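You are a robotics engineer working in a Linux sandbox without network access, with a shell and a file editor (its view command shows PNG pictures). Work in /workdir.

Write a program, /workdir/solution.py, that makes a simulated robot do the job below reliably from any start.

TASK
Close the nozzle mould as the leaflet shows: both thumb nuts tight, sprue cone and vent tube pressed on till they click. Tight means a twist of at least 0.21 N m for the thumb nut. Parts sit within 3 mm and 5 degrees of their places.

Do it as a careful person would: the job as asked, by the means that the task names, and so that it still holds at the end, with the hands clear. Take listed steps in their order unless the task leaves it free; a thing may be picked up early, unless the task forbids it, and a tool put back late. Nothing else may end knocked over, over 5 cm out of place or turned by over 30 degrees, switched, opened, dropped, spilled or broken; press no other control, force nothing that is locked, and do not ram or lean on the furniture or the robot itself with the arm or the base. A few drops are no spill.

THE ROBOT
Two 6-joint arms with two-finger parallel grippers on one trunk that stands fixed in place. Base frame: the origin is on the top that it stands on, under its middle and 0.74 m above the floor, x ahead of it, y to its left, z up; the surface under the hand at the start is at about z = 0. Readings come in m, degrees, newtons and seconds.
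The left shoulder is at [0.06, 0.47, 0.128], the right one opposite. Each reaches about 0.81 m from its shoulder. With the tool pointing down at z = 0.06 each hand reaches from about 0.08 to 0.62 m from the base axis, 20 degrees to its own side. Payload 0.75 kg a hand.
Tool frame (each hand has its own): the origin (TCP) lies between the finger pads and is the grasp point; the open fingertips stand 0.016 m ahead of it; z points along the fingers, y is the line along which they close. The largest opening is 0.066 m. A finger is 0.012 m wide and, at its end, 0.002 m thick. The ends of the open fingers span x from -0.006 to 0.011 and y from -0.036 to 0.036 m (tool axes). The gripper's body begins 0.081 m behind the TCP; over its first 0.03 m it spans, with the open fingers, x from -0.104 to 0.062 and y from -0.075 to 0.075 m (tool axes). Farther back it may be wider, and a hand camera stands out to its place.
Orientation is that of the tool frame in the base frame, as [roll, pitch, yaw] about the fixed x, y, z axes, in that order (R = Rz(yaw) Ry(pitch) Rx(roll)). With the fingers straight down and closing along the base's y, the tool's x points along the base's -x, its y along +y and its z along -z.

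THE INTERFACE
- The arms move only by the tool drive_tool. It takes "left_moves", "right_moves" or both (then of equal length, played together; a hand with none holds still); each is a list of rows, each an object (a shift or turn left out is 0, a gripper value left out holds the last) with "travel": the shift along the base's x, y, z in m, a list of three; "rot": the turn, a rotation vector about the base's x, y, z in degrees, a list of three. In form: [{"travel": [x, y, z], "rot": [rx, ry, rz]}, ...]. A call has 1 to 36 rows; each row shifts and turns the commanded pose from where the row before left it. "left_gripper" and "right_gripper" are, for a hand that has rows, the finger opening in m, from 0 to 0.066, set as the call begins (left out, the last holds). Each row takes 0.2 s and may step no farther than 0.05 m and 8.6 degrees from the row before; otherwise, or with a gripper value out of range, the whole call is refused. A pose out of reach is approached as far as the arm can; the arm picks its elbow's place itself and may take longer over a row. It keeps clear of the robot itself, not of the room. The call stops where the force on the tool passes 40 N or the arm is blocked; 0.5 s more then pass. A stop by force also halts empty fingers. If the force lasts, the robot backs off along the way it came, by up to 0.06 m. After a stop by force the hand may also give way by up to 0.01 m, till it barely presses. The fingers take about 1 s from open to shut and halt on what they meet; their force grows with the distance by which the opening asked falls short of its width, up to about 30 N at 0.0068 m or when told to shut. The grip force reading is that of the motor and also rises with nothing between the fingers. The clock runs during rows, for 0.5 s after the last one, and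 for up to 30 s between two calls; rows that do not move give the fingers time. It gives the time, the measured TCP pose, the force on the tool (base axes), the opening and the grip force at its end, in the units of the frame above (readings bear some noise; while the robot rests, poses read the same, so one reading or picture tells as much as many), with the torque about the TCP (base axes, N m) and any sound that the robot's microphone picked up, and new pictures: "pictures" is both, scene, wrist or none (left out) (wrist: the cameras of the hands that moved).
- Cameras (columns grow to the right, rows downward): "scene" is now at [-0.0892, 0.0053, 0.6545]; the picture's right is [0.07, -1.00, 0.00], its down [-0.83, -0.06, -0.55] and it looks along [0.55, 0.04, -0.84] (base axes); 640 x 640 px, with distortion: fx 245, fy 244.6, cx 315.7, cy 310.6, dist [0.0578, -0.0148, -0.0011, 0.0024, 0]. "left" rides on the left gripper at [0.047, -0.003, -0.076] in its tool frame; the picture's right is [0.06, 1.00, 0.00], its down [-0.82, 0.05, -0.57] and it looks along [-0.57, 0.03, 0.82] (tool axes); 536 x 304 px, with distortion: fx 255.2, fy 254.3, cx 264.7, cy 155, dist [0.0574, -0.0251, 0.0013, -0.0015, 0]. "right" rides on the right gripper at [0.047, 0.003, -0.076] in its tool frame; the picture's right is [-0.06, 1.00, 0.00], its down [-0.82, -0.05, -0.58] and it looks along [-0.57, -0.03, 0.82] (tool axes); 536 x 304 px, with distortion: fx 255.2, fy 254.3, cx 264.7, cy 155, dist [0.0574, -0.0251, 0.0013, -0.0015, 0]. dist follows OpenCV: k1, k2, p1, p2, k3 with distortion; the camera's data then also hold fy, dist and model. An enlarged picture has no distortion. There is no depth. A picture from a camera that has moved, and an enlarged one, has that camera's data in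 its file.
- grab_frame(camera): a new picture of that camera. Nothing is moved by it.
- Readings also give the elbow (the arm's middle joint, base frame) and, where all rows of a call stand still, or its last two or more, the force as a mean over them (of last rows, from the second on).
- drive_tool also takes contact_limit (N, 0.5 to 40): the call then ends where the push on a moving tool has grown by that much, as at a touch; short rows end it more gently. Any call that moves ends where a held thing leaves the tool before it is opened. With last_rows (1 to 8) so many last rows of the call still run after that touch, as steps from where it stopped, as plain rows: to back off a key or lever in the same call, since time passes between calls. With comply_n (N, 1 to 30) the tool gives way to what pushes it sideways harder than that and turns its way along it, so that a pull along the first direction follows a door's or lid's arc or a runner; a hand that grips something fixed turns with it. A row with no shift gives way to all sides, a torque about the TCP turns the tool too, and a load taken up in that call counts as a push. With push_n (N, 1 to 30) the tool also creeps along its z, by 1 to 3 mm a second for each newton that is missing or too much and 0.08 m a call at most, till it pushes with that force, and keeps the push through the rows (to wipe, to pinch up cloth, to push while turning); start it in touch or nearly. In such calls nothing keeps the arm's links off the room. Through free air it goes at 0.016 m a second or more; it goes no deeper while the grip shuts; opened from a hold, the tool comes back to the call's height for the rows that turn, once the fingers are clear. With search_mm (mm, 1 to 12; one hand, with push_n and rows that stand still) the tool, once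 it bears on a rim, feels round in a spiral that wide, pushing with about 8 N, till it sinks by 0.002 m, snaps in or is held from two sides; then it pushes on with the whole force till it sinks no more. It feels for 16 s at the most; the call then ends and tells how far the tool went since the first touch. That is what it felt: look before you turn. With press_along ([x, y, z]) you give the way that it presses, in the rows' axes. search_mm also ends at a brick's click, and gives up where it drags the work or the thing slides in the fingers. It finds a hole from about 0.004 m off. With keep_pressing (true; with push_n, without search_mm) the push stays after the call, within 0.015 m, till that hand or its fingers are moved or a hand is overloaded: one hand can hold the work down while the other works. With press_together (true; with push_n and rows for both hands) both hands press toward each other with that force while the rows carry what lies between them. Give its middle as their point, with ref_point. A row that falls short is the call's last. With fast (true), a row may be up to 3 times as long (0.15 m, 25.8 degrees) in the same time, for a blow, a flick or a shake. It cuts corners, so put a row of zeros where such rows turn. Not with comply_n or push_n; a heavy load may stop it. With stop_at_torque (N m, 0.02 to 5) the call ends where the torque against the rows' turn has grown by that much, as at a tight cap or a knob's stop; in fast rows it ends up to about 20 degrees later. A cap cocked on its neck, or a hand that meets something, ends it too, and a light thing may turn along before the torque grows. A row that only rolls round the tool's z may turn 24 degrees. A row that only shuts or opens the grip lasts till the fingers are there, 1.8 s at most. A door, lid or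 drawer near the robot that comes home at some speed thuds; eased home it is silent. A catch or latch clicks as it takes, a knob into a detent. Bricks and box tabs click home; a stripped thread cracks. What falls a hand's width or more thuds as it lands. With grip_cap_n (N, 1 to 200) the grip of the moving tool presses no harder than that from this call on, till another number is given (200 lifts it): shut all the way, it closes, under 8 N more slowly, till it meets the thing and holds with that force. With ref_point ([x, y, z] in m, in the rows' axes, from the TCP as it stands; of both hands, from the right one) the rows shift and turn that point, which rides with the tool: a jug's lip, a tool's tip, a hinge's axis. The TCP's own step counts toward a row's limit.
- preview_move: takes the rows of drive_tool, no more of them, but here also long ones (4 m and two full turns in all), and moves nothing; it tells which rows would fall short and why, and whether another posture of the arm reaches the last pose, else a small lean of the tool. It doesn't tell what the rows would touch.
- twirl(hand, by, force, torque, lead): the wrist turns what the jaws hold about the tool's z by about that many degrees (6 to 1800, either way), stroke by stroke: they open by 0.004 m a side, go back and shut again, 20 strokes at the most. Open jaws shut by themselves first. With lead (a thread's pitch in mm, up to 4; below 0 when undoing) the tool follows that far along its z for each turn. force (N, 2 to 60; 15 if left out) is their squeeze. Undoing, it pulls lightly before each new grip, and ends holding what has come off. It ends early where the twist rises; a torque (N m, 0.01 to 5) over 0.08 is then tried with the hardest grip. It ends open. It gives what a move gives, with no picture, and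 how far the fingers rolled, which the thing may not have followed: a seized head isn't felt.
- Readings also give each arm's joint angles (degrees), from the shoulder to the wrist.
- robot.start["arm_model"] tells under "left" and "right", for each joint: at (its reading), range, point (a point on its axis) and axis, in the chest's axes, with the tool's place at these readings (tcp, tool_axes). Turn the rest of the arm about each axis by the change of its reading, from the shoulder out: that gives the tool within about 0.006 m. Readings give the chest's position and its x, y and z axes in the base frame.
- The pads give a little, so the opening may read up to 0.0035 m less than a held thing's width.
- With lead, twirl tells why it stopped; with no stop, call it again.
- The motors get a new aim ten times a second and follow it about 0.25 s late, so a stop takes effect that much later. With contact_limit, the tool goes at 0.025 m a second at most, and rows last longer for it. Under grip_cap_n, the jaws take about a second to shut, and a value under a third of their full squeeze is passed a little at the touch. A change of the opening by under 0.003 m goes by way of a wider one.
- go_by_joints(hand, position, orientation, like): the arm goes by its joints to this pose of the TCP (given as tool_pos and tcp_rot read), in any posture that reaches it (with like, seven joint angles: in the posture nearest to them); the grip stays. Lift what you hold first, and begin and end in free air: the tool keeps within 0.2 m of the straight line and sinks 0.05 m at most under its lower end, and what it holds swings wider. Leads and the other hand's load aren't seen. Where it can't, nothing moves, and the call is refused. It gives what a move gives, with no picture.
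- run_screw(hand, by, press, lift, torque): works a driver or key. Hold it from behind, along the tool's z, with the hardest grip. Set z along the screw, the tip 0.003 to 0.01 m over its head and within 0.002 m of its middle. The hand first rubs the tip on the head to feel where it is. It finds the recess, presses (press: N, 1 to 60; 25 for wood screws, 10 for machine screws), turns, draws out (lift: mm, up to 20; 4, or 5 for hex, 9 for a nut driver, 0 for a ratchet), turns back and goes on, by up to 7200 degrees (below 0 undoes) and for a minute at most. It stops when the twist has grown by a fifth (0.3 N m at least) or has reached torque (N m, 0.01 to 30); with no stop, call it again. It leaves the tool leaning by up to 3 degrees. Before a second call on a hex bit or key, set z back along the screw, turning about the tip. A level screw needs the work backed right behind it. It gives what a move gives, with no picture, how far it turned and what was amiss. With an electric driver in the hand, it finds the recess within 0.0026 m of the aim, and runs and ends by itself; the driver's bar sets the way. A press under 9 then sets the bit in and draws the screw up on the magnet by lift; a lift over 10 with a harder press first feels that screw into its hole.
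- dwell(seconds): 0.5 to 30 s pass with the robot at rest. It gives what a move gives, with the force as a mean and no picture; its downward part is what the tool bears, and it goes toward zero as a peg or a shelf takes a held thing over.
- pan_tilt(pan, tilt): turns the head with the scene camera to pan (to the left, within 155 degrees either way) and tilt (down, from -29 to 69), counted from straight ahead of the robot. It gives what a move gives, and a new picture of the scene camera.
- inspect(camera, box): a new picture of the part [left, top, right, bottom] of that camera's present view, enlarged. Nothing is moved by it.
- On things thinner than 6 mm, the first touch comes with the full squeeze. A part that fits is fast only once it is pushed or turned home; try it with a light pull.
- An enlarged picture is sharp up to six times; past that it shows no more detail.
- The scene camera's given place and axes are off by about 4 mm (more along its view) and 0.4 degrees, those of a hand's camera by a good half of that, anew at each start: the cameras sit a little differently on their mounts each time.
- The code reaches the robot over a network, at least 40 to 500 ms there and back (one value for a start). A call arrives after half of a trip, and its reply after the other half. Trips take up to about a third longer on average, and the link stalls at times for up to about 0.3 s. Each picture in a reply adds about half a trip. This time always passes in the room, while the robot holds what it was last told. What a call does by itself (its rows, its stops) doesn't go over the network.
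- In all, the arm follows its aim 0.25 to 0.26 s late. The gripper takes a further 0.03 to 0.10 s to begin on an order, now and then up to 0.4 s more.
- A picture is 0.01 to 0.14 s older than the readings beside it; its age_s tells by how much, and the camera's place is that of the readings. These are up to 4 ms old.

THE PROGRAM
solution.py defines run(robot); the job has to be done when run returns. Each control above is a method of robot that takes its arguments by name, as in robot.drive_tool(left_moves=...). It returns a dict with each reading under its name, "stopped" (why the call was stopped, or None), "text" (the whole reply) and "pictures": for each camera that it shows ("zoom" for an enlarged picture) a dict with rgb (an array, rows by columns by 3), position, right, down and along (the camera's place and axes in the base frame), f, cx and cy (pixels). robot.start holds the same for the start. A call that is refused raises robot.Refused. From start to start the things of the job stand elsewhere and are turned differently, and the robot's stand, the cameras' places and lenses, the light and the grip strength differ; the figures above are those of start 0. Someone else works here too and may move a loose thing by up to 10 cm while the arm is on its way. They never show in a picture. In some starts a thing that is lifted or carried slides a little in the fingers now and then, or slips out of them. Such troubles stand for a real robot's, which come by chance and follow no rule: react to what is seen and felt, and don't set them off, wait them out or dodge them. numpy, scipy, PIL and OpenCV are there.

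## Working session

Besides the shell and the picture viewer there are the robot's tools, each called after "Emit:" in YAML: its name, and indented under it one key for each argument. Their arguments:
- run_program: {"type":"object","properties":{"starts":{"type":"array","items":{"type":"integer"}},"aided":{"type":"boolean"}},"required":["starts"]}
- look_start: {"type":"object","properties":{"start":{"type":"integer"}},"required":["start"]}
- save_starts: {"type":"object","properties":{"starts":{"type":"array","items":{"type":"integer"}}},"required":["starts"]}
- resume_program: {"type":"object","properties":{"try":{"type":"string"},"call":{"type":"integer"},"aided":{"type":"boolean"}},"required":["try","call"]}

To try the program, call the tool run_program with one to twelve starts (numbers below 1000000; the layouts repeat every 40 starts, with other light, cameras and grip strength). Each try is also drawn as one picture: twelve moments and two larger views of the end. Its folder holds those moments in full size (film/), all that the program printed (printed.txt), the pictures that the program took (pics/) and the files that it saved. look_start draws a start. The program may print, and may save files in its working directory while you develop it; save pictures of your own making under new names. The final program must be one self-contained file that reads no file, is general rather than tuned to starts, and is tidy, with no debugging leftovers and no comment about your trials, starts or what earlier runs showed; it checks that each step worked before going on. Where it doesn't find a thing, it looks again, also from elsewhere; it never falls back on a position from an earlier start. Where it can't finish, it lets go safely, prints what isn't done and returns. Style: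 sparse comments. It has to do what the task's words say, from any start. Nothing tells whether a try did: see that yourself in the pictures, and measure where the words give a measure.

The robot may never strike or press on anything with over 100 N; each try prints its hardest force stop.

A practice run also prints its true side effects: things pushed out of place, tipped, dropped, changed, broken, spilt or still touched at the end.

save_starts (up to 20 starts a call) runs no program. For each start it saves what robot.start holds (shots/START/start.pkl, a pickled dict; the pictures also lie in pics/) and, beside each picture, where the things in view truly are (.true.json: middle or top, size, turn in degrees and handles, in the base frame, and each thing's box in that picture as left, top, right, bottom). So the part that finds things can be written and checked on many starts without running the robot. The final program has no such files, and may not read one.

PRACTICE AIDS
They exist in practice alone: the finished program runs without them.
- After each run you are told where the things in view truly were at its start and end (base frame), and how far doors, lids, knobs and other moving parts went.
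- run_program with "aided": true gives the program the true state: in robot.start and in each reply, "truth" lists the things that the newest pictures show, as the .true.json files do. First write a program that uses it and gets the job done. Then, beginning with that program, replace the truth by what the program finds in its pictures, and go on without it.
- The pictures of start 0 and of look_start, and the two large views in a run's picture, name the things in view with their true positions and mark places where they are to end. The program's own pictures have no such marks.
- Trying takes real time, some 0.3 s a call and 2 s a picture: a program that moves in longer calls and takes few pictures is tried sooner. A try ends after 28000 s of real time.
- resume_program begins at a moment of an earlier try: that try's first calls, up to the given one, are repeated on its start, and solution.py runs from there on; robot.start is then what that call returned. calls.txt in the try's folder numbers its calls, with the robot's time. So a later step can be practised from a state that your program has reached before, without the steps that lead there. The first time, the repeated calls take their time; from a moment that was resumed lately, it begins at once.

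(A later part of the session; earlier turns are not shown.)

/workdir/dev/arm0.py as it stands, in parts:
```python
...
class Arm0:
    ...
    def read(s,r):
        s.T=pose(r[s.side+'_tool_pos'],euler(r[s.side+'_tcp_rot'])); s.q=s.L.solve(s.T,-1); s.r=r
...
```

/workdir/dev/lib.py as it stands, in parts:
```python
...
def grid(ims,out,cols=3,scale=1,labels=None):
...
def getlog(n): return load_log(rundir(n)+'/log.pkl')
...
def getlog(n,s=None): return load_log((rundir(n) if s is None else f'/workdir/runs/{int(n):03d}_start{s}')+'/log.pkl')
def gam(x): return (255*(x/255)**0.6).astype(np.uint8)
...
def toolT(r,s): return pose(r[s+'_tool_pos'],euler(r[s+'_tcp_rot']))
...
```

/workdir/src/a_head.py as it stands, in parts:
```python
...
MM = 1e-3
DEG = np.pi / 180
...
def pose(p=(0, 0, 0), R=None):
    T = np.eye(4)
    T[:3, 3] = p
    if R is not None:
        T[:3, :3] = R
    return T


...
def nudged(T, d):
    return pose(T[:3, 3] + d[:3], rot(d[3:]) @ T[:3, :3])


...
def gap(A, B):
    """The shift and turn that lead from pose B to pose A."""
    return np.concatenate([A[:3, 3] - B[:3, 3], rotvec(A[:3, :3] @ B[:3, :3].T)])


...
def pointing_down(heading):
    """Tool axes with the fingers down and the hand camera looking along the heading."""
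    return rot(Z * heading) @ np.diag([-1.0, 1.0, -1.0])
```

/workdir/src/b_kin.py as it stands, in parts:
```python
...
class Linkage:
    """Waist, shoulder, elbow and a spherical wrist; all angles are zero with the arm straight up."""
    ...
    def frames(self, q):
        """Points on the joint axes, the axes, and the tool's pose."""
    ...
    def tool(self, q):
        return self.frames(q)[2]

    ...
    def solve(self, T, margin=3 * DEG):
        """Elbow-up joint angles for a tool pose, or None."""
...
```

```bash
cd /workdir && cat src/e_vis.py dev/lib.py dev/rec.py dev/arm0.py
```

```text
# ---------------------------------------------------------------- vision

# middle and half width of the hue in degrees, least saturation
COLOURS = {"orange": (21, 11, 0.45), "yellow": (46, 15, 0.33), "red": (358, 12, 0.35),
           "green": (152, 22, 0.23), "blue": (217, 16, 0.35)}


def tint(rgb, colour):
    """How well pixels fit a colour, from 0 to 1; without a colour all fit."""
    if colour is None:
        return np.ones(rgb.shape[:2], np.float32)
    h, s, v = np.moveaxis(cv2.cvtColor(rgb, cv2.COLOR_RGB2HSV), -1, 0)
    hue, width, least = COLOURS[colour]
    return (np.clip((width - np.abs(wrap(h - hue, 360))) / 4 + 0.5, 0, 1)
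            * np.clip((s - least) / 0.1 + 0.5, 0, 1) * np.clip((s * v - 6) / 6, 0, 1))


def camera_pose(picture):
    u, _, v = np.linalg.svd(np.array([picture["right"], picture["down"], picture["along"]]).T)
    return pose(picture["position"], u @ v)


class View:
    """A picture without distortion, the pose it was taken from, and what of the robot stands in it."""

    def __init__(self, picture, T=None, screens=()):
        self.f, self.c = picture["f"], np.array([picture["cx"], picture["cy"]], float) - 0.5
        self.given = camera_pose(picture)
        self.T = self.given.copy() if T is None else T.copy()
        self.screens = list(screens)
        rgb = np.asarray(picture["rgb"], np.float32)
        if "dist" in picture:
            lens, plain = (np.array([[self.f, 0, self.c[0]], [0, fy, self.c[1]], [0, 0, 1]])
                           for fy in (picture["fy"], self.f))
            maps = cv2.initUndistortRectifyMap(lens, np.array(picture["dist"], float), None, plain,
                                               rgb.shape[1::-1], cv2.CV_32FC1)
            rgb = cv2.remap(rgb, *maps, cv2.INTER_LINEAR, borderMode=cv2.BORDER_REPLICATE)
        self.rgb = cv2.GaussianBlur(rgb, (0, 0), 0.5 if "dist" in picture else 0.8)
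        self.size = np.array(self.rgb.shape[1::-1])

    def project(self, p):
        v = apply(inv(self.T), p)
        return v[..., :2] / np.maximum(v[..., 2:], 1e-3) * self.f + self.c

    def ray(self, uv):
        uv = (np.asarray(uv, float) - self.c) / self.f
        return np.concatenate([uv, np.ones_like(uv[..., :1])], -1) @ self.T[:3, :3].T

    def on_level(self, uv, z):
        d = self.ray(uv)
        return self.T[:3, 3] + d * (z - self.T[2, 3]) / np.minimum(d[..., 2:], -1e-3)

    def shows(self, uv, margin=3):
        return np.all((uv > margin) & (uv < self.size - 1 - margin), -1)

    def sample(self, uv, image=None):
        return cv2.remap(self.rgb if image is None else image, uv.astype(np.float32), None,
                         cv2.INTER_LINEAR, borderMode=cv2.BORDER_REPLICATE)

    def hidden(self, points, bodies, slack=0.6 * MM):
        eye = self.T[:3, 3]
        rays = points - eye
        far = norm(rays)
        out = np.zeros(len(points), bool)
        for body in bodies:
            near = np.flatnonzero(~out & (norm(np.cross(rays, body.middle - eye)) < body.shape.radius * far))
            if not len(near):
                continue
            a, b, c = np.moveaxis(apply(body.T, body.shape.tris) - eye, 1, 0)
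            dual = np.stack([np.cross(b, c), np.cross(c, a), np.cross(a, b)])
            volume = (dual[0] * a).sum(1)
            front = volume < -1e-14
            w = (dual[:, front] / volume[front, None]) @ rays[near].T
            out[near] = ((w.min(0) >= 0) & (w.sum(0) > 1 + slack / far[near])).any(0)
        return out

    def silhouette(self, bodies):
        mask = np.zeros(self.rgb.shape[:2], np.uint8)
        for body in bodies:
            tris = apply(body.T, body.shape.tris)
            uv = self.project(tris[((tris - self.T[:3, 3]) @ self.T[:3, 2]).min(1) > 5 * MM])
            for tri in (np.clip(uv, -2e4, 2e4) * 16).round().astype(np.int32):
                cv2.fillConvexPoly(mask, tri, 1, shift=4)
        return mask


class Trace:
    """Points along the edges that a body shows in a view, and the steps in the picture near them."""

    def __init__(self, view, body, others=(), spacing=4.0, most=500):
        self.view, self.body = view, body
        shape = body.shape
        eye = apply(inv(body.T), view.T[:3, 3])
        facing = (shape.normals * (eye - shape.ends.mean(1))[:, None]).sum(2) > 0
        rim = facing[:, 0] != facing[:, 1]
        edge = np.flatnonzero(rim | (shape.sharp & facing.all(1)))
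        ends = apply(body.T, shape.ends[edge])
        ahead = ((ends - view.T[:3, 3]) @ view.T[:3, 2]).min(1) > 0.01
        edge, uv = edge[ahead], view.project(ends[ahead])
        length = np.minimum(norm(uv[:, 1] - uv[:, 0]), 1500)
        total = np.r_[0, np.cumsum(length)]
        at = np.arange(spacing / 2, total[-1], spacing)
        k = np.searchsorted(total, at) - 1
        edge, share = edge[k], ((at - total[k]) / length[k])[:, None]
        local = shape.ends[edge, 0] * (1 - share) + shape.ends[edge, 1] * share
        across = unit(uv[k, 1] - uv[k, 0]) @ [[0, -1], [1, 0]]
        uv = view.project(apply(body.T, local))
        proud = apply(body.T, local + unit(shape.normals[edge].sum(1)) * 0.1 * MM)
        across *= np.where(((view.project(proud) - uv) * across).sum(1) < 0, -1, 1)[:, None]
        widths = np.abs(((view.project(apply(body.T, shape.beside[edge])) - uv[:, None]) * across[:, None]).sum(2))
        keep = np.flatnonzero(view.shows(uv) & (rim[edge] | (widths.min(1) > 1.2)))
        keep = keep[~view.hidden(proud[keep], [body] + [b for b in others if b is not body] + view.screens)]
        keep = keep[::len(keep) // most + 1]
        self.edge, self.share = edge[keep], share[keep]
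        self.local, self.across, self.uv, self.rim = local[keep], across[keep], uv[keep], rim[edge[keep]]

    def search(self, reach):
        reach = int(np.ceil(reach)) + 3
        steps = np.arange(-reach, reach + 1)
        uv = self.uv[:, None] + steps[:, None] * self.across[:, None]
        along = (self.across @ [[0, 1], [-1, 0]])[:, None] * 1.5
        rgb = (self.view.sample(uv - along) + self.view.sample(uv) + self.view.sample(uv + along)) / 3
        own = tint(rgb, self.body.colour)
        if self.body.colour:
            own = np.maximum(own, np.clip((rgb.max(2) - 235) / 30, 0, 0.5))
        slope = norm(rgb[:, 2:] - rgb[:, :-2]) / 2
        before, here, after = slope[:, 1:-3], slope[:, 2:-2], slope[:, 3:-1]
        peak = (here > before) & (here >= after) & self.view.shows(uv[:, 3:-3], 2)
        self.offset = steps[3:-3] + np.where(peak, (after - before) / np.maximum(4 * here - 2 * before - 2 * after, 1e-6), 0)
        inner, outer = own[:, 1:-5], own[:, 6:]
        fits = np.where(self.rim[:, None], inner, np.maximum(inner, outer))
        if self.body.colour:
            fits = fits * np.where(self.rim[:, None], 1 - 0.7 * outer, 0.1 + 0.5 * np.minimum(inner, outer))
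        self.worth = peak * fits * np.clip((here - 1.5) / (here + 4), 0, 1)

    def match(self, sigma):
        """Distance in pixels from each point to its likeliest step, and the weight of that match."""
        moved = ((self.view.project(apply(self.body.T, self.local)) - self.uv) * self.across).sum(1)
        miss = self.offset - moved[:, None]
        weight = self.worth / (1 + (miss / sigma) ** 2 / 3) ** 2
        pick = np.arange(len(miss)), weight.argmax(1)
        return miss[pick], weight[pick]

    def pull(self):
        """The points, and how many pixels across its edge each goes per metre."""
        p = apply(self.body.T, self.local)
        v = apply(inv(self.view.T), p)
        g = np.c_[self.across, -(self.across * v[:, :2]).sum(1) / v[:, 2]] * self.view.f / v[:, 2:]
        return p, g @ self.view.T[:3, :3].T


def spread(shift, turn):
    """Covariance of a pose from its deviations in mm and degrees."""
    return np.diag(np.r_[np.ones(3) * shift * MM, np.ones(3) * turn * DEG] ** 2)


class Fit:
    """Moves the free bodies and views, each held by a prior covariance, till edges and pictures agree."""

    def __init__(self, pairs, free, others=(), reach=12.0):
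        self.things = list(free)
        prior = [thing.T.copy() for thing in self.things]
        n = 6 * len(prior)
        stiff = np.zeros((n, n))
        for i, thing in enumerate(self.things):
            stiff[6 * i:6 * i + 6, 6 * i:6 * i + 6] = np.linalg.inv(free[thing])
        others = list(dict.fromkeys(list(others) + [body for _, body in pairs]))
        sigmas = [s for s in (16, 8, 4, 2, 1) if s <= reach / 2] + [0.6]
        for sigma in sigmas:
            self.traces = [t for t in (Trace(view, body, others) for view, body in pairs) if len(t.uv) > 3]
            for trace in self.traces:
                trace.search(2.5 * sigma + 1)
            for _ in range(4 if n else 0):
                H = stiff.copy()
                g = stiff @ np.concatenate([gap(T, thing.T) for T, thing in zip(prior, self.things)])
                for trace in self.traces:
                    miss, weight = trace.match(sigma)
                    J = self.jacobian(trace)
                    weighted = J.T * weight / max(sigma, 1.0) ** 2
                    H += weighted @ J
                    g += weighted @ miss
                step = np.linalg.solve(H, g)
                for i, thing in enumerate(self.things):
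                    thing.T = nudged(thing.T, step[6 * i:6 * i + 6])
                self.H = H

    def jacobian(self, trace):
        p, g = trace.pull()
        J = np.zeros((len(p), 6 * len(self.things)))
        for i, thing in enumerate(self.things):
            sign = (thing is trace.body) - (thing is trace.view)
            if sign:
                J[:, 6 * i:6 * i + 6] = sign * np.c_[g, np.cross(p - thing.T[:3, 3], g)]
        return J

    def cov(self, thing):
        i = 6 * self.things.index(thing)
        return np.linalg.inv(self.H)[i:i + 6, i:i + 6]

    def support(self, body=None, view=None, within=1.0):
        """How many outline points lie on a step of the picture, and their share."""
        hits = [np.zeros(0, bool)]
        for t in self.traces:
            if body in (None, t.body) and view in (None, t.view):
                miss, weight = t.match(within)
                hits.append(((np.abs(miss) < within) & (weight > 0.03))[t.rim])
        hits = np.concatenate(hits)
        return int(hits.sum()), hits.sum() / max(len(hits), 1)


def best_shift(view, bodies, others, reach):
    """The shift in pixels that lays the bodies' edges best on those of the picture."""
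    step = max(1.0, reach / 14)
    grid = np.arange(-reach, reach + step / 2, step)
    shifts = np.stack(np.meshgrid(grid, grid), -1).reshape(-1, 2)
    score = np.zeros(len(shifts))
    for body in bodies:
        t = Trace(view, body, others, most=250)
        if len(t.uv) < 4:
            continue
        level = tint(view.rgb, body.colour) if body.colour else np.log(view.rgb.mean(2) + 15)
        level = cv2.GaussianBlur(level.astype(np.float32), (0, 0), 0.6 * step)
        uv, across = t.uv[:, None] + shifts, t.across[:, None] * (step + 0.5)
        drop = (view.sample(uv - across, level) - view.sample(uv + across, level)) * view.shows(uv)
        score += drop[t.rim].sum(0) if body.colour else np.minimum(np.abs(drop), 0.4).sum(0) * 2
    return shifts[np.argmax(score * (1 - 0.1 * (norm(shifts) / reach) ** 2) - 1e-6 * norm(shifts))]


def aim_view(view, bodies, others, reach):
    """Turns a view whose direction is doubtful towards the bodies' edges."""
    uv = np.clip(view.project(bodies[0].middle), 0, view.size)
    a, b = unit(view.ray(uv + best_shift(view, bodies, others, reach))), unit(view.ray(uv))
    view.T = nudged(view.T, np.r_[0, 0, 0, np.cross(a, b)])
import glob,os,sys,json,pickle,time
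for _f in sorted(glob.glob('/workdir/src/*.py'))+['/workdir/dev/rec.py']:
    exec(compile(open(_f).read(),_f,'exec'))
np.set_printoptions(precision=4,suppress=True,linewidth=200)
def grid(ims,out,cols=3,scale=1,labels=None):
    h=max(i.shape[0] for i in ims);w=max(i.shape[1] for i in ims)
    rows=(len(ims)+cols-1)//cols
    W=np.zeros((rows*h,cols*w,3),np.uint8)
    for i,m in enumerate(ims):
        y,x=i//cols*h,i%cols*w
        W[y:y+m.shape[0],x:x+m.shape[1]]=m
        if labels: cv2.putText(W,str(labels[i]),(x+4,y+18),0,0.6,(255,255,0),1,cv2.LINE_AA)
    if scale!=1: W=cv2.resize(W,None,fx=scale,fy=scale,interpolation=cv2.INTER_AREA if scale<1 else cv2.INTER_CUBIC)
    cv2.imwrite(out,W[:,:,::-1])
def rundir(n): return glob.glob(f'/workdir/runs/{int(n):03d}_*')[0]
def getlog(n): return load_log(rundir(n)+'/log.pkl')
def overlay(view,bodies,others=(),scale=2,crop=None,raw=None):
    im=cv2.resize((view.rgb if raw is None else raw).clip(0,255).astype(np.uint8),None,fx=scale,fy=scale,interpolation=cv2.INTER_CUBIC)
    for b in list(bodies)+list(view.screens):
        t=Trace(view,b,list(others)+list(bodies),spacing=4,most=3000)
        if len(t.uv)<1: continue
        t.search(3); m,w=t.match(1.0)
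        for u,mm,ww in zip(t.uv,m,w):
            c=(0,160,255) if b in view.screens else (0,255,0) if abs(mm)<1 and ww>0.03 else (255,0,255)
            cv2.circle(im,tuple((((u+0.5)*scale-0.5)*16).round().astype(int).tolist()),14,c,-1,cv2.LINE_AA,4)
    return im
def true_pose(t,shape,dyaw=0):
    R=rot(Z*(t['yaw']+dyaw)*DEG)
    return pose(np.array(t['centre'])-R@shape.middle,R)
def rundirs(n): return sorted(glob.glob(f'/workdir/runs/{int(n):03d}_*'),key=lambda d:int(d.split('start')[-1]))
def getlog(n,s=None): return load_log((rundir(n) if s is None else f'/workdir/runs/{int(n):03d}_start{s}')+'/log.pkl')
def gam(x): return (255*(x/255)**0.6).astype(np.uint8)
KIND={'mould base plate':'plate','mould half':'half','oval core':'core','flange clip':'clip','mould lid':'lid','thumb nut':'nut','sprue cone':'cone','vent tube':'tube'}
def euler(a):
    r,p,y=np.array(a)*DEG
    return rot(Z*y)@rot(Y*p)@rot(X*r)
def toolT(r,s): return pose(r[s+'_tool_pos'],euler(r[s+'_tcp_rot']))
for _f in ('/tmp/m.png','/tmp/m2.png'):
    if os.path.exists(_f): os.remove(_f)

import pickle as _pickle
class Rec:
    def __init__(self, robot):
        self._r = robot; self.start = robot.start; self.Refused = robot.Refused
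        self._f = open('log.pkl', 'wb'); self.tag = ''; self.n = 0
        self._put('start', {}, robot.start)
    def _put(self, name, kw, r):
        r = dict(r)
        r['pictures'] = {k: {a: (cv2.imencode('.png', b)[1] if a == 'rgb' else b) for a, b in v.items()} for k, v in r.get('pictures', {}).items()}
        _pickle.dump((self.n, name, self.tag, kw, r), self._f); self._f.flush()
    def __getattr__(self, name):
        def call(**kw):
            r = getattr(self._r, name)(**kw)
            self.n += 1
            self._put(name, kw, r)
            return r
        return call
def load_log(path):
    out = []
    with open(path, 'rb') as f:
        while True:
            try: e = _pickle.load(f)
            except EOFError: break
            for v in e[4]['pictures'].values(): v['rgb'] = cv2.imdecode(v['rgb'], 1)
            out.append(e)
    return out

def euler(a):
    r,p,y=np.array(a)*DEG
    return rot(Z*y)@rot(Y*p)@rot(X*r)
def campose(p):
    R=np.array([p['right'],p['down'],p['along']]).T
    u,_,v=np.linalg.svd(R)
    return pose(p['position'],u@v)
class Arm0:
    def __init__(s,robot,side):
        s.robot,s.side=robot,side
        s.L=Linkage(robot.start['arm_model'][side],np.array(robot.start['chest position']))
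        s.read(robot.start); s.cmd=s.T.copy()
        s.pic=robot.start['pictures'][side]
        s.mount=inv(s.T)@campose(s.pic)
    def read(s,r):
        s.T=pose(r[s.side+'_tool_pos'],euler(r[s.side+'_tcp_rot'])); s.q=s.L.solve(s.T,-1); s.r=r
    def send(s,poses,grip=None,**kw):
        for i in range(0,len(poses),36):
            rows=[]
            for T in poses[i:i+36]:
                q=s.L.solve(T,-1)
                if q is None: continue
                T=s.L.tool(np.clip(q,s.L.limits[:,0]+3*DEG,s.L.limits[:,1]-5*DEG))
                d=gap(T,s.cmd); d/=max(1,norm(d[3:])/(8.5*DEG),norm(d[:3])/0.049); s.cmd=nudged(s.cmd,d)
                rows.append({'travel':d[:3].tolist(),'rot':(d[3:]/DEG).tolist()})
            if grip is not None: kw[s.side+'_gripper']=grip
            r=s.robot.drive_tool(**{s.side+'_moves':rows},**kw); s.read(r)
            if 'out of reach' in r['text']: print('SHORT',[l for l in r['text'].split('\n') if 'reach' in l]); s.cmd=s.T.copy(); break
            if r['stopped']: print('STOP',r['stopped']); s.cmd=s.T.copy(); break
        return r
    def line(s,A,B,step=0.03,turn=7):
        d=gap(B,A); n=int(max(norm(d[:3])/step,norm(d[3:])/DEG/turn))+1
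        return [nudged(A,d*(i+1)/n) for i in range(n)]
    def joints(s,A,B):
        a,b=s.L.solve(A,-1),s.L.solve(B,-1)
        n=2
        while True:
            P=[A]+[s.L.tool(a+(b-a)*(i+1)/n) for i in range(n)]
            G=np.array([gap(P[i+1],P[i]) for i in range(n)])
            if norm(G[:,:3]).max()<0.035 and norm(G[:,3:]).max()<8*DEG: return P[1:]
            n+=1
    def go(s,T,high=0.2,**kw):
        def up(T):
            for z in np.linspace(max(high,T[2,3]),T[2,3],8):
                U=T.copy();U[2,3]=z
                if s.L.solve(U,8*DEG) is not None and s.L.solve(U)[2]>15*DEG: return U
            return T
        A,B=up(s.cmd),up(T)
        return s.send(s.line(s.cmd,A)+s.joints(A,B)+s.line(B,T)+[T]*2,**kw)
    def view(s,p,heading,elev,dist,off=-8):
        d=np.array([np.cos(heading)*np.cos(elev),np.sin(heading)*np.cos(elev),-np.sin(elev)])
        base=np.arctan2(-s.mount[0,2],s.mount[2,2])+off*DEG
        R=rot(Z*heading)@rot(-Y*(np.pi/2-elev-base))@np.diag([-1.,1,-1])
        c=np.array(p)-d*dist
        return pose(c-R@s.mount[:3,3],R)
    def zoom(s,p,radius):
        C=s.T@s.mount; v=apply(inv(C),p); f=s.pic['f']
        u=v[:2]/v[2]*f+[s.pic['cx'],s.pic['cy']]; h=min(f*radius/v[2],150); w=h*536/304
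        u=np.clip(u,[w,h],[536-w,304-h])
        return s.robot.inspect(camera=s.side,box=[float(u[0]-w),float(u[1]-h),float(u[0]+w),float(u[1]+h)])
```

View /workdir/start0/pics/000_scene.png

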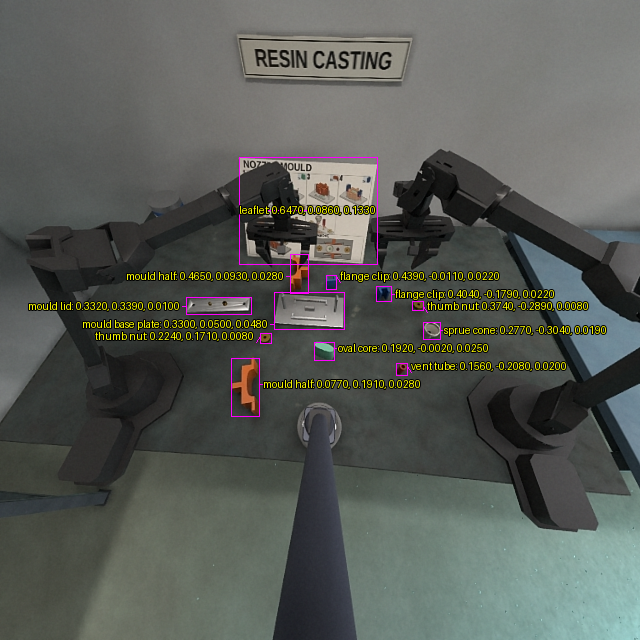

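```bash
cd /workdir && cat dev/exp2.py dev/exp3.py dev/fric.py dev/kin1.py dev/kin2.py; ls shots/0 shots/0/pics pics; cat shots/0/pics/*scene*.true.json | head -c 3000
```

```text
def scene_zoom(robot,p,radius):
    c=robot.start['pictures']['scene']; v=apply(inv(campose(c)),p)
    u=cv2.projectPoints(v[None],np.zeros(3),np.zeros(3),np.array([[c['f'],0,c['cx']],[0,c['fy'],c['cy']],[0,0,1]]),np.array(c['dist']))[0].ravel()
    h=max(c['f']*radius/v[2],53.5); u=np.clip(u,h,640-h)
    return robot.inspect(camera='scene',box=[float(x) for x in (u[0]-h,u[1]-h,u[0]+h,u[1]+h)])
def run(robot):
    robot=Rec(robot)
    L,R=Arm0(robot,'left'),Arm0(robot,'right')
    th=robot.start['truth']
    rng=np.random.default_rng(int(robot.start['left_tool_pos'][0]*1e4))
    R.go(pose([0.3,-0.5,0.25],pointing_down(0)))
    robot.tag=('overview',)
    L.go(pose([0.3,0.6,0.25],pointing_down(0)),pictures='scene')
    for t in th:
        n=t['name']
        if n in('leaflet','casting resin can'): continue
        robot.tag=('scene',t)
        scene_zoom(robot,t['centre'],norm(t['size'])/2+0.005)
        if 'plate' in n: plate=t
        if 'lid' in n: lid=t
    for t,hd,el in ((plate,rng.uniform(-100,10),rng.uniform(35,70)),(lid,rng.uniform(-70,30),rng.uniform(40,70))):
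        p=np.array(t['centre']);p[2]=0.02
        T=L.view(p,hd*DEG,el*DEG,0.3,off=10)
        if L.L.solve(T) is None or norm((T[:3,3]-T[:3,2]*0.2-L.L.shoulder)[:2])<0.17: continue
        robot.tag=('tile',t)
        L.go(T)
        for s in (-0.075,0,0.075):
            L.zoom(p+s*rot(Z*t['yaw']*DEG)[:,0],0.05)
        if t is plate:
            for s in (-0.078,0.078): L.zoom(p+s*rot(Z*t['yaw']*DEG)[:,0]+Z*0.06,0.035)
    p=np.array(plate['centre'])
    robot.tag=('finger',)
    L.go(pose([p[0]-0.07,p[1],0.125],pointing_down(0)),pictures='wrist')
    scene_zoom(robot,L.T[:3,3]+Z*0.03,0.08)
    for g in (0.033,0.004):
        L.send([L.cmd]*5,grip=g,pictures='wrist')
    L.go(pose([p[0],p[1],0.14],pointing_down(rng.choice([0,-45,-90])*DEG)),grip=0.04)
    scene_zoom(robot,L.T[:3,3]+Z*0.03,0.08)
    R.go(R.view([p[0],p[1],0.10],90*DEG,15*DEG,0.33,off=0))
    R.zoom(L.T[:3,3]+Z*0.04,0.08)
    R.zoom(L.T[:3,3],0.3)
    robot.tag=('fric',)
    for k in range(30):
        q=L.L.solve(L.cmd)+rng.normal(0,0.4,6)*DEG
        if k%10==0: q=L.L.solve(pose([rng.uniform(0.25,0.38),rng.uniform(0.03,0.25),0.15],pointing_down(0))); L.go(L.L.tool(q),high=0.15); q0=q
        q=q0+(q-q0)*0.8
        L.send([L.L.tool(q)]*4)

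def show(r,tag,h='left'):
    std=('t:','left_','right_','chest','head','left joints','right joints')
    print(tag, r['t'], r[h+'_tool_pos'], r[h+'_tcp_rot'], r.get(h+'_mean force',r[h+'_ft_force']), [l for l in r['text'].split('\n') if not l.startswith(std)])
def run(robot):
    robot=Rec(robot)
    L,R=Arm0(robot,'left'),Arm0(robot,'right')
    rng=np.random.default_rng(int(robot.start['left_tool_pos'][0]*1e4))
    R.go(pose([0.3,-0.5,0.25],pointing_down(0)))
    r=robot.go_by_joints(hand='left',position=[0.33,0.15,0.2],orientation=[180,0,180]); show(r,'gbj')
    L.cmd=pose([0.33,0.15,0.2],pointing_down(0))
    show(L.send([L.cmd]*3),'zero')
    robot.tag=('fric',)
    for k in range(80):
        q=L.L.solve(L.cmd)+rng.normal(0,0.6,6)*DEG
        if k%10==0: q=L.L.solve(pose([rng.uniform(0.2,0.38),rng.uniform(0.05,0.25),0.15],pointing_down(rng.uniform(-2,1)))); L.go(L.L.tool(q),high=0.15); q0=q
        q=q0+(q-q0)*0.8
        L.send([L.L.tool(q)]*4)
    robot.tag=('reset',)
    for i in range(3):
        show(robot.drive_tool(left_moves=[{'travel':[0,0.003*(-1)**i,0]}]*8,contact_limit=0.5),'lim')
        show(robot.drive_tool(left_moves=[{}]*4),'zero')
exec(open('/workdir/dev/lib.py').read())
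np.set_printoptions(precision=3)
def plot(im,x,y,xr,yr,c):
    for a,b in zip(x,y): cv2.circle(im,(int(150+a/xr*150),int(150-b/yr*150)),2,c,-1)
ims=[]
for s in (2,3,9):
    log=getlog(8,s)
    st=log[0][4]; L=Linkage(st['arm_model']['left'],np.array(st['chest position']))
    cmd=pose([0.33,0.15,0.2],pointing_down(0)); D=[]; qp=None; W=[]
    for n,name,tag,kw,r in log:
        if name=='drive_tool' and 'left_moves' in kw:
            for row in kw['left_moves']: cmd=nudged(cmd,np.r_[row.get('travel',[0,0,0]),np.array(row.get('rot',[0,0,0]))*DEG])
            q=L.solve(toolT(r,'left'),-1)
            if tag==('fric',): D.append(np.r_[(L.solve(cmd,-1)-q)/DEG,-L.jacobian(q).T@np.r_[r['left_mean force'],r['left_torque']],(q-qp)/DEG,q])
            qp=q
    D=np.array(D); e,t,m=D[:,:6],D[:,6:12],D[:,12:18]
    for j in range(6):
        im=np.full((300,300,3),255,np.uint8); im[150]=0; im[:,150]=0; im[:,0]=128; im[0]=128
        plot(im,np.clip(m[:,j],-1.4,1.4),e[:,j],1.5,2,(255,0,0)); plot(im,t[:,j],e[:,j],abs(t[:,j]).max(),2,(0,0,255)); cv2.putText(im,f'{abs(t[:,j]).max():.2f}',(5,290),0,0.5,(0,0,255)); ims.append(im)
grid(ims,'/tmp/m.png',6)
exec(open('/workdir/dev/lib.py').read())
log=getlog(6); st=log[0][4]
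L=Linkage(st['arm_model']['left'],np.array(st['chest position']))
M=inv(toolT(st,'left'))@camera_pose(st['pictures']['left'])
data=[]
for n,name,tag,kw,r in log:
    if name=='drive_tool': last=r
    if name=='inspect' and tag[0]['name'] in('mould base plate','mould lid'):
        k=KIND[tag[0]['name']]; b=Body(SHAPES[k],upright(*tag[0]['centre'][:2],0,tag[0]['yaw']*DEG)); T0=b.T.copy()
        v=View(r['pictures']['zoom']); aim_view(v,[b],[],v.f*7*DEG)
        F=Fit([(v,b)],{b:spread(10,4)},reach=20)
        C=T0@inv(b.T)@v.T
        q=L.solve(v.given@inv(M),-1)
        w=np.r_[last['left_mean force'],last['left_torque']]
        if F.support()[1]>0.65: data.append((n,k,q,C,L.jacobian(q).T@w,F.support()[1],T0))
        if n%12==1: print(n,k,round(F.support()[1],2),gap(C@inv(M),v.given@inv(M))/[MM,MM,MM,DEG,DEG,DEG])
pickle.dump((data,M,st['arm_model']['left'],st['chest position']),open('/tmp/kin.pkl','wb')); print(len(data))
exec(open('/workdir/dev/lib.py').read())
from scipy.optimize import least_squares
np.set_printoptions(precision=2)
data,M,am,ch=pickle.load(open('/tmp/kin.pkl','rb')); L=Linkage(am,np.array(ch))
U=np.array([MM]*3+[DEG]*3)
def grav(q):
    P,A,T=L.frames(q); w=P[3]
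    ms=[(0.8,P[1]+(P[2]-P[1])*0.68,1),(0.8,P[2]+(w-P[2])*0.35,2),(0.32,P[2]+(w-P[2])*0.83,3),(1.0,w+T[:3,2]*0.085,4)]
    return np.array([sum(np.cross(p-P[j],-9.81*m*Z)@A[j] for m,p,k in ms if k>=j) for j in range(6)])
def res(x,use):
    off,mnt,base,g,bl,lid,gain=x.reshape(7,6)*np.array(use)[:,None]
    out=[]
    for n,k,q,C,tau,s,T0 in data:
        if k=='lid': C=nudged(T0,lid*U)@inv(T0)@C
        T=nudged(np.eye(4),base*U)@L.tool(q+(off+g*grav(q)+bl*np.tanh(tau/0.05)+gain*q)*DEG)@nudged(M,mnt*U)
        d=gap(C@inv(M),T@inv(M))/U
        out.append(d*[1,1,1,4,4,4])
    return np.r_[np.ravel(out),x*0.03]
for use in ([1,1,0,0,0,1,0],[1,1,0,1,0,1,0],[1,1,1,1,0,1,0],[1,1,1,1,1,1,0],[1,1,1,1,1,1,1]):
    s=least_squares(res,np.zeros(42),args=(use,),loss='soft_l1',max_nfev=12)
    r=s.fun[:-42].reshape(-1,6)/[1,1,1,4,4,4]
    print(use,'rms',r.std(0),'med',np.median(abs(r),0)*1.48)
    for nm,x,u in zip('off mnt base g bl lid gain'.split(),s.x.reshape(7,6),use):
        if u and nm!='lid': print('   ',nm,x)
pics:

shots/0:
pics
start.pkl

shots/0/pics:
000_left.json
000_left.png
000_left.true.json
000_right.json
000_right.png
000_right.true.json
000_scene.json
000_scene.png
000_scene.true.json
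{"time_s": 0.0, "things": [{"name": "oval core", "centre": [0.192, -0.002, 0.025], "size": [0.058, 0.026, 0.05], "yaw": -107.0, "tilt": 0, "foot_top_z": [0.0, 0.05], "box": [314, 342, 334, 360]}, {"name": "mould half", "centre": [0.077, 0.191, 0.028], "size": [0.128, 0.054, 0.056], "yaw": 13.0, "tilt": 0, "foot_top_z": [0.0, 0.056], "box": [231, 358, 259, 416]}, {"name": "flange clip", "centre": [0.404, -0.179, 0.022], "size": [0.023, 0.031, 0.044], "yaw": 16.0, "tilt": 0, "foot_top_z": [0.0, 0.044], "box": [376, 286, 391, 301]}, {"name": "mould half", "centre": [0.465, 0.093, 0.028], "size": [0.128, 0.054, 0.056], "yaw": -176.0, "tilt": 0, "foot_top_z": [0.0, 0.056], "box": [290, 254, 308, 293]}, {"name": "flange clip", "centre": [0.439, -0.011, 0.022], "size": [0.023, 0.031, 0.044], "yaw": -169.0, "tilt": 0, "foot_top_z": [0.0, 0.044], "box": [326, 275, 336, 289]}, {"name": "mould lid", "centre": [0.332, 0.339, 0.01], "size": [0.19, 0.05, 0.02], "yaw": 96.0, "tilt": 0, "foot_top_z": [0.0, 0.02], "box": [186, 297, 251, 314]}, {"name": "thumb nut", "centre": [0.224, 0.171, 0.008], "size": [0.03, 0.029, 0.016], "yaw": -70.0, "tilt": 0, "foot_top_z": [0.0, 0.016], "box": [260, 333, 271, 343]}, {"name": "thumb nut", "centre": [0.374, -0.289, 0.008], "size": [0.03, 0.029, 0.016], "yaw": 147.0, "tilt": 0, "foot_top_z": [0.0, 0.016], "box": [412, 301, 423, 310]}, {"name": "sprue cone", "centre": [0.277, -0.304, 0.019], "size": [0.042, 0.04, 0.038], "yaw": -100.0, "tilt": 0, "foot_top_z": [0.0, 0.038], "box": [423, 322, 440, 339]}, {"name": "vent tube", "centre": [0.156, -0.208, 0.02], "size": [0.016, 0.015, 0.04], "yaw": -135.0, "tilt": 0, "foot_top_z": [0.0, 0.04], "box": [396, 363, 407, 375]}, {"name": "mould base plate", "centre": [0.33, 0.05, 0.048], "size": [0.21, 0.11, 0.096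], "yaw": -90.0, "tilt": 0, "foot_top_z": [0.0, 0.096], "box": [274, 292, 344, 329]}, {"name": "leaflet", "centre": [0.647, 0.086, 0.133], "size": [0.42, 0.193, 0.265], "yaw": -91.0, "tilt": 0, "foot_top_z": [0.0, 0.265], "box": [239, 157, 377, 264]}]}
```

```bash
cd /workdir && cat > /tmp/a.py <<'E'
exec(open('/workdir/dev/lib.py').read())
log=getlog(7,2)
ims=[];lab=[]
for n,name,tag,kw,r in log:
    if tag==('finger',):
        for k,p in r['pictures'].items():
            ims.append(gam(p['rgb'])); lab.append(f'{n} {k}'); print(n,name,k,p['rgb'].shape,r.get('left_gripper_width'))
grid(ims,'/tmp/m.png',3,1,lab)
E
python3 /tmp/a.py
```

```text
24 drive_tool left (304, 536, 3) 0.0659
25 inspect zoom (640, 640, 3) None
26 drive_tool left (304, 536, 3) 0.033
27 drive_tool left (304, 536, 3) 0.0041
29 inspect zoom (640, 640, 3) None
31 inspect zoom (306, 536, 3) None
32 inspect zoom (306, 536, 3) None
```

View /tmp/m.png

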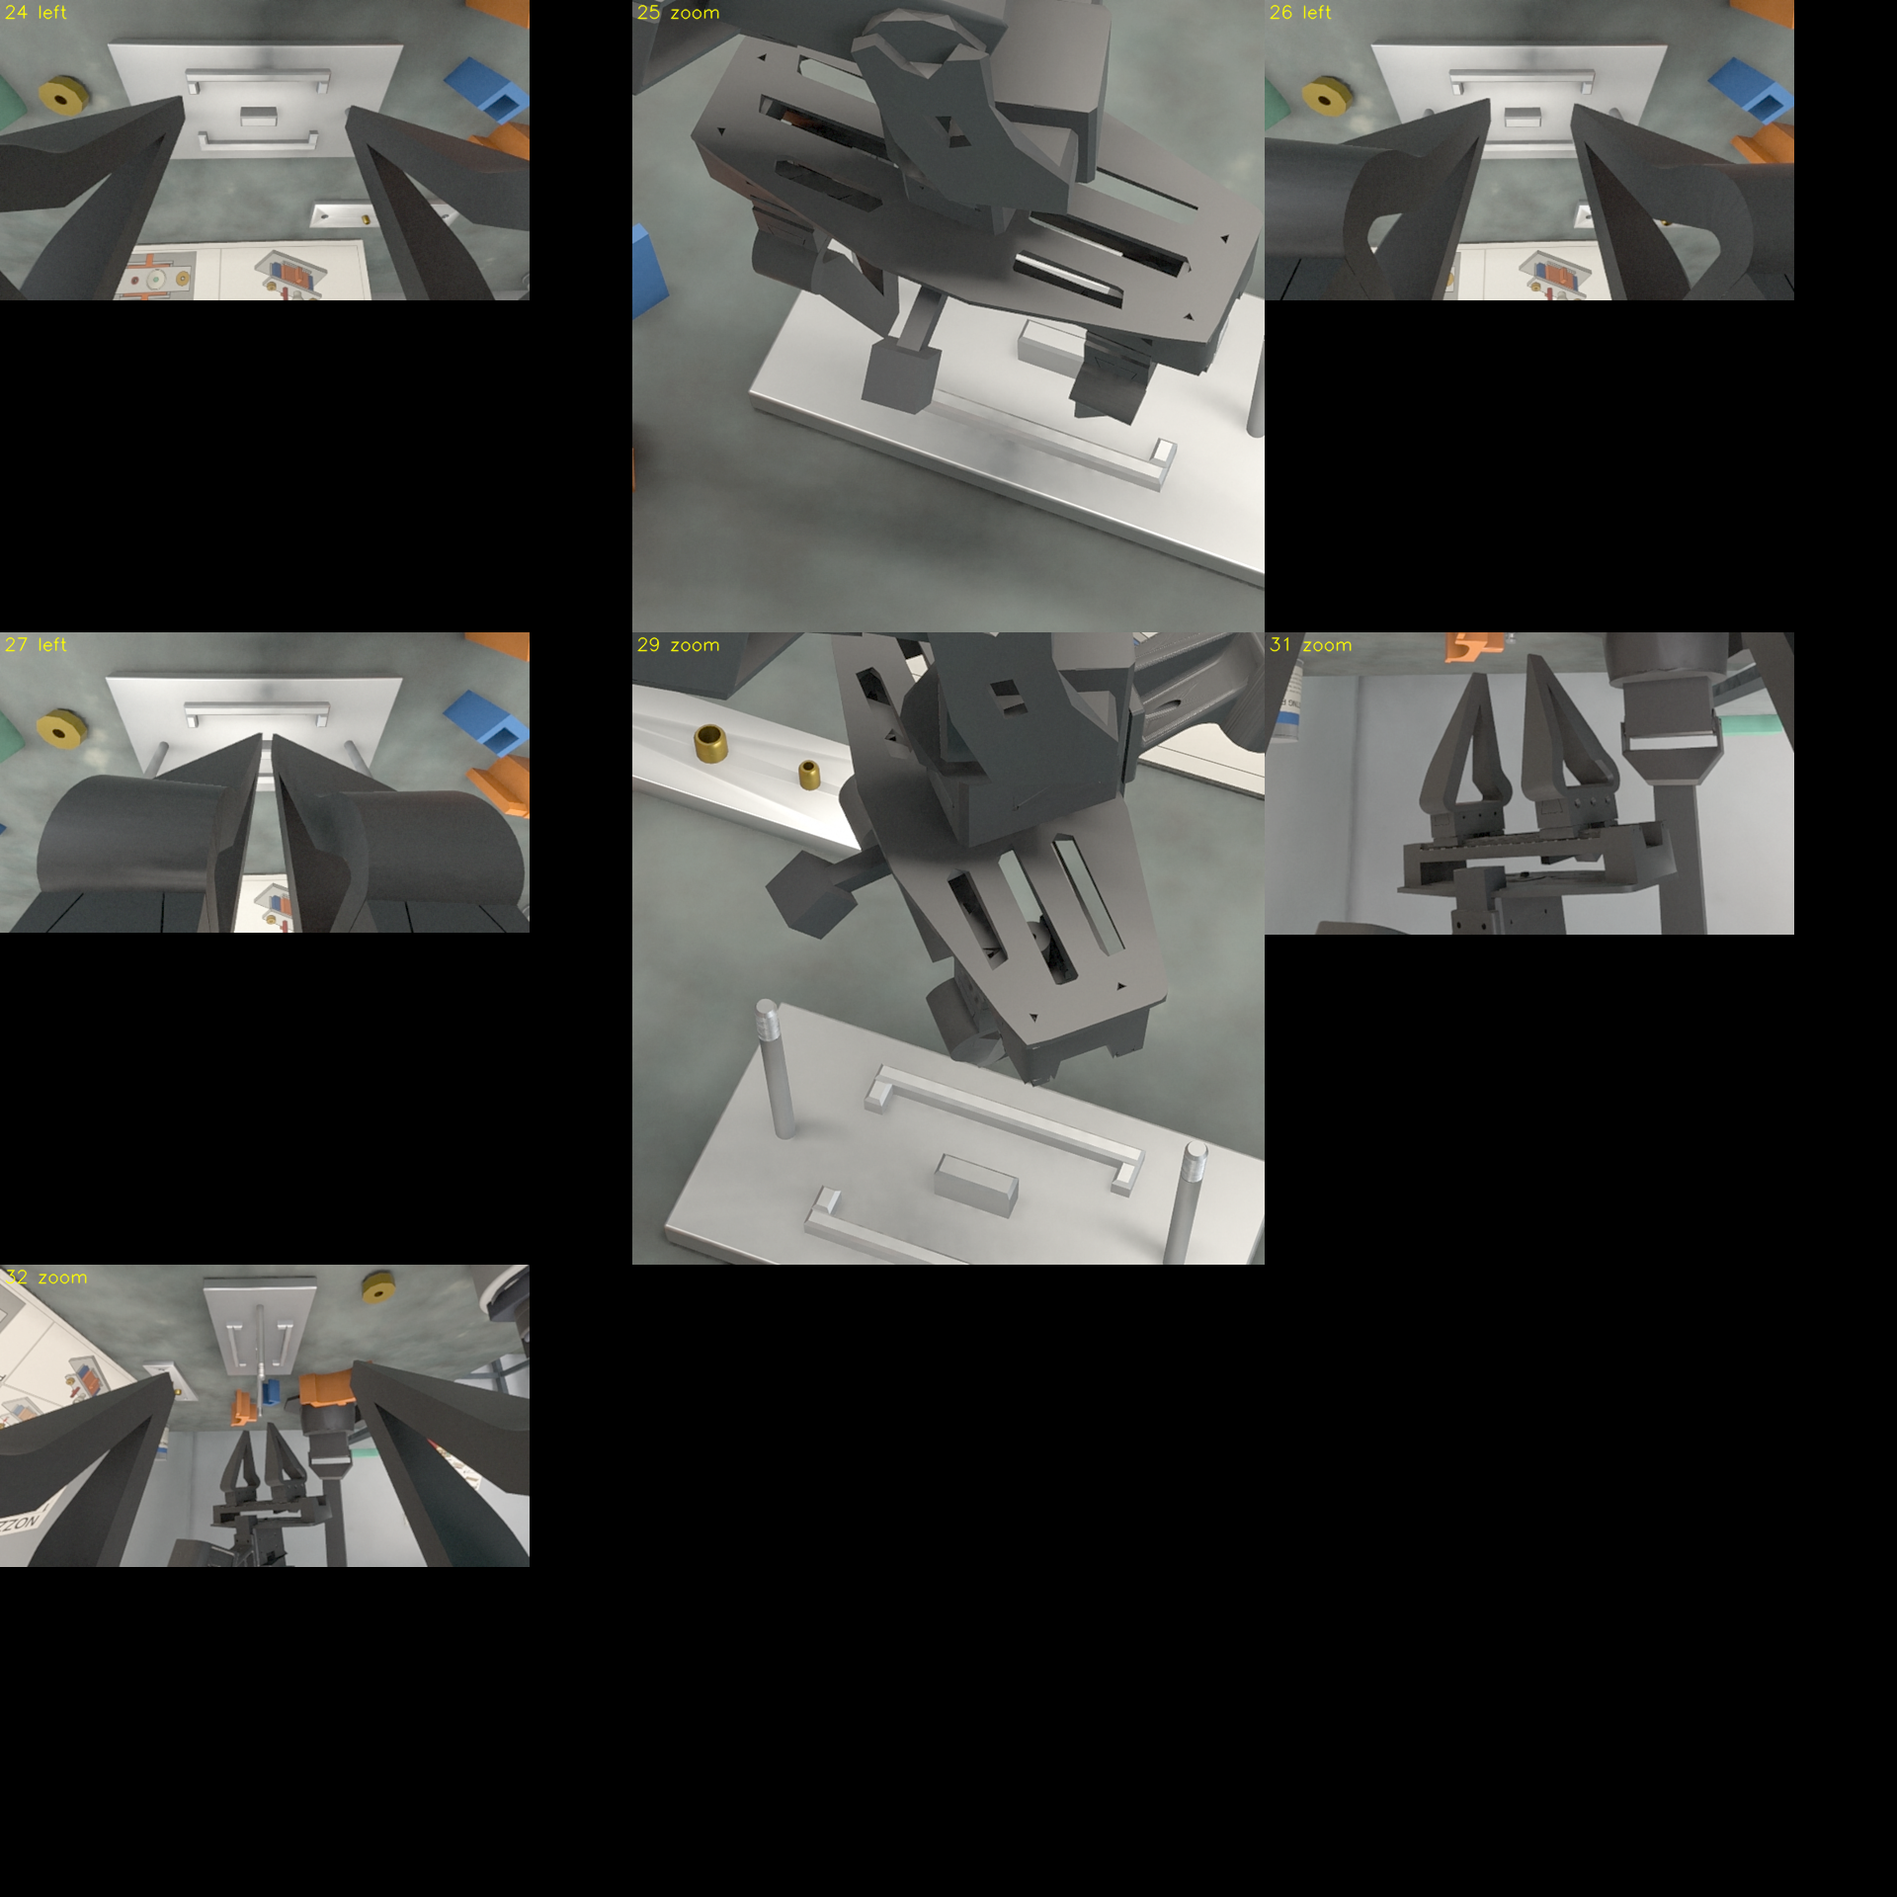

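```bash
cd /workdir && cat > /tmp/a.py <<'E'
exec(open('/workdir/dev/lib.py').read())
np.set_printoptions(precision=3)
for s in (2,3,9):
    log=getlog(8,s)
    st=log[0][4]; L=Linkage(st['arm_model']['left'],np.array(st['chest position']))
    cmd=pose([0.33,0.15,0.2],pointing_down(0)); D=[]
    for n,name,tag,kw,r in log:
        if name=='drive_tool' and 'left_moves' in kw:
            for row in kw['left_moves']: cmd=nudged(cmd,np.r_[row.get('travel',[0,0,0]),np.array(row.get('rot',[0,0,0]))*DEG])
            q=L.solve(toolT(r,'left'),-1); qj=L.zero+L.sign*np.array(r['left_joint angles'])[[0,1,3,4,5,6]]*DEG
            if tag==('fric',): D.append(np.r_[(L.solve(cmd,-1)-q)/DEG,(L.solve(cmd,-1)-qj)/DEG,(q-qj)/DEG, gap(toolT(r,'left'),L.tool(qj))/[MM,MM,MM,DEG,DEG,DEG],(np.array(r['left_elbow'])-L.frames(qj)[0][2])/MM])
    D=np.array(D)
    print(r['left_tool_pos'],r['left_tcp_rot'],r['left_joint angles'],r['left_elbow'])
    for i,nm in enumerate(['cmd-ik','cmd-joint','ik-joint','pose gap','elbow']): print(nm,D[:,6*i:6*i+6].mean(0),D[:,6*i:6*i+6].std(0))
print(D[:25,:12])
E
python3 /tmp/a.py
```

```text
[0.3225, 0.1397, 0.1486] [-179.0, -1.7, -127.9] [50.8, 12.6, 0.0, 88.9, 1.6, 77.2, 102.5] [0.138, 0.3741, 0.408]
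cmd-ik [ 0.016 -0.689 -0.438  0.041 -0.067 -0.01 ] [0.171 0.509 0.357 0.142 0.252 0.221]
cmd-joint [ 0.05  -0.662 -0.52   0.028 -0.005  0.007] [0.169 0.509 0.354 0.135 0.245 0.208]
ik-joint [ 0.034  0.028 -0.082 -0.012  0.062  0.017] [0.034 0.039 0.052 0.044 0.054 0.051]
pose gap [ 0.262 -0.022  0.218  0.001  0.015  0.018] [0.199 0.214 0.24  0.049 0.045 0.051]
elbow [ 0.275 -0.122  0.213] [0.352 0.28  0.26 ]
[0.3664, 0.2479, 0.1375] [178.9, -0.7, -135.8] [35.6, 6.7, 0.0, 99.1, 0.6, 75.4, 79.7] [0.1371, 0.4151, 0.419]
cmd-ik [ 0.059 -0.971 -0.405  0.033  0.044  0.06 ] [0.161 0.493 0.336 0.174 0.234 0.191]
cmd-joint [ 0.073 -0.992 -0.384 -0.     0.046  0.066] [0.164 0.495 0.324 0.166 0.229 0.194]
ik-joint [ 0.014 -0.021  0.02  -0.033  0.002  0.006] [0.036 0.042 0.055 0.05  0.052 0.049]
pose gap [-0.071  0.078  0.05  -0.019  0.028  0.015] [0.258 0.228 0.251 0.057 0.045 0.054]
elbow [ 0.055  0.078 -0.108] [0.312 0.328 0.27 ]
[0.3466, 0.1028, 0.1423] [179.0, -0.8, 176.5] [52.0, 23.2, 0.0, 74.2, 0.0, 84.0, 48.5] [0.1659, 0.3341, 0.3798]
cmd-ik [ 0.009 -0.838 -0.474 -0.014  0.001 -0.053] [0.134 0.471 0.384 0.138 0.289 0.199]
cmd-joint [ 0.02  -0.859 -0.423 -0.013 -0.034 -0.047] [0.14  0.47  0.389 0.145 0.29  0.205]
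ik-joint [ 0.011 -0.021  0.052  0.001 -0.035  0.006] [0.035 0.04  0.056 0.041 0.057 0.045]
pose gap [ 0.015  0.143 -0.105 -0.004 -0.004  0.005] [0.21  0.22  0.307 0.053 0.044 0.045]
elbow [-0.039  0.138 -0.179] [0.316 0.362 0.37 ]
[[-0.031 -0.205  0.157 -0.043 -0.534  0.205 -0.024 -0.245  0.197 -0.034 -0.622  0.142]
 [-0.058 -0.265  0.146  0.003 -0.552  0.17  -0.024 -0.245  0.197 -0.034 -0.522  0.142]
 [-0.126 -0.467 -0.472 -0.178  0.067 -0.052 -0.104 -0.512 -0.411 -0.202 -0.003  0.011]
 [ 0.186 -0.402 -0.537  0.023 -0.488  0.012  0.123 -0.433 -0.553  0.037 -0.492  0.027]
 [ 0.088 -0.785 -0.483  0.268 -0.501 -0.168  0.12  -0.855 -0.423  0.275 -0.501 -0.166]
 [ 0.129 -1.005 -0.2   -0.195 -0.033  0.086  0.154 -1.095 -0.114 -0.26  -0.18   0.129]
 [ 0.259 -1.017 -0.32  -0.091  0.473 -0.017  0.279 -0.994 -0.249 -0.135  0.334  0.05 ]
 [ 0.077 -1.469 -0.255 -0.216  0.083  0.297  0.048 -1.488 -0.113 -0.157 -0.034  0.255]
 [ 0.013 -1.673 -0.573 -0.075 -0.132  0.057  0.064 -1.67  -0.53  -0.04  -0.194  0.093]
 [ 0.151 -1.563  0.133 -0.175  0.013 -0.101  0.195 -1.547  0.149 -0.204 -0.024 -0.069]
 [-0.19  -1.061 -0.52   0.107  0.186  0.222 -0.22  -1.072 -0.563  0.091  0.133  0.279]
 [ 0.061 -1.089  0.002 -0.102 -0.397 -0.148  0.06  -1.082  0.166 -0.134 -0.454 -0.123]
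 [ 0.06  -1.051 -0.072 -0.102 -0.361 -0.149  0.06  -1.082  0.066 -0.134 -0.454 -0.123]
 [-0.098 -0.639 -0.23  -0.313 -0.23  -0.068 -0.066 -0.667 -0.139 -0.311 -0.298 -0.119]
 [-0.092 -0.421 -0.269 -0.151  0.025  0.089 -0.077 -0.417 -0.2   -0.12   0.012  0.016]
 [ 0.286 -0.245 -0.15  -0.237 -0.061  0.07   0.346 -0.216 -0.103 -0.277 -0.101  0.058]
 [ 0.162 -0.329 -0.243  0.273  0.041  0.319  0.102 -0.287 -0.238  0.271  0.043  0.322]
 [-0.035 -0.099 -0.435 -0.039  0.24  -0.28  -0.058 -0.108 -0.335 -0.033  0.102 -0.22 ]
 [ 0.147  0.011 -0.454  0.091  0.457 -0.143  0.183  0.002 -0.36   0.02   0.408 -0.113]
 [-0.009 -0.144 -0.112 -0.085  0.205 -0.231  0.019 -0.213 -0.081 -0.053  0.164 -0.215]
 [-0.105 -0.564 -0.361 -0.184  0.112 -0.057 -0.106 -0.689 -0.189 -0.147 -0.002 -0.051]
 [ 0.137 -0.353 -0.073  0.189 -0.438 -0.28   0.136 -0.374  0.033  0.237 -0.487 -0.334]
 [-0.039 -0.456 -0.854 -0.205  0.211  0.268  0.    -0.455 -0.862 -0.234  0.147  0.32 ]
 [-0.032 -0.497 -0.75  -0.205  0.148  0.275  0.    -0.455 -0.762 -0.234  0.147  0.32 ]
 [-0.038 -1.181 -0.314  0.101 -0.377 -0.006 -0.007 -1.135 -0.29   0.081 -0.358  0.027]]
```

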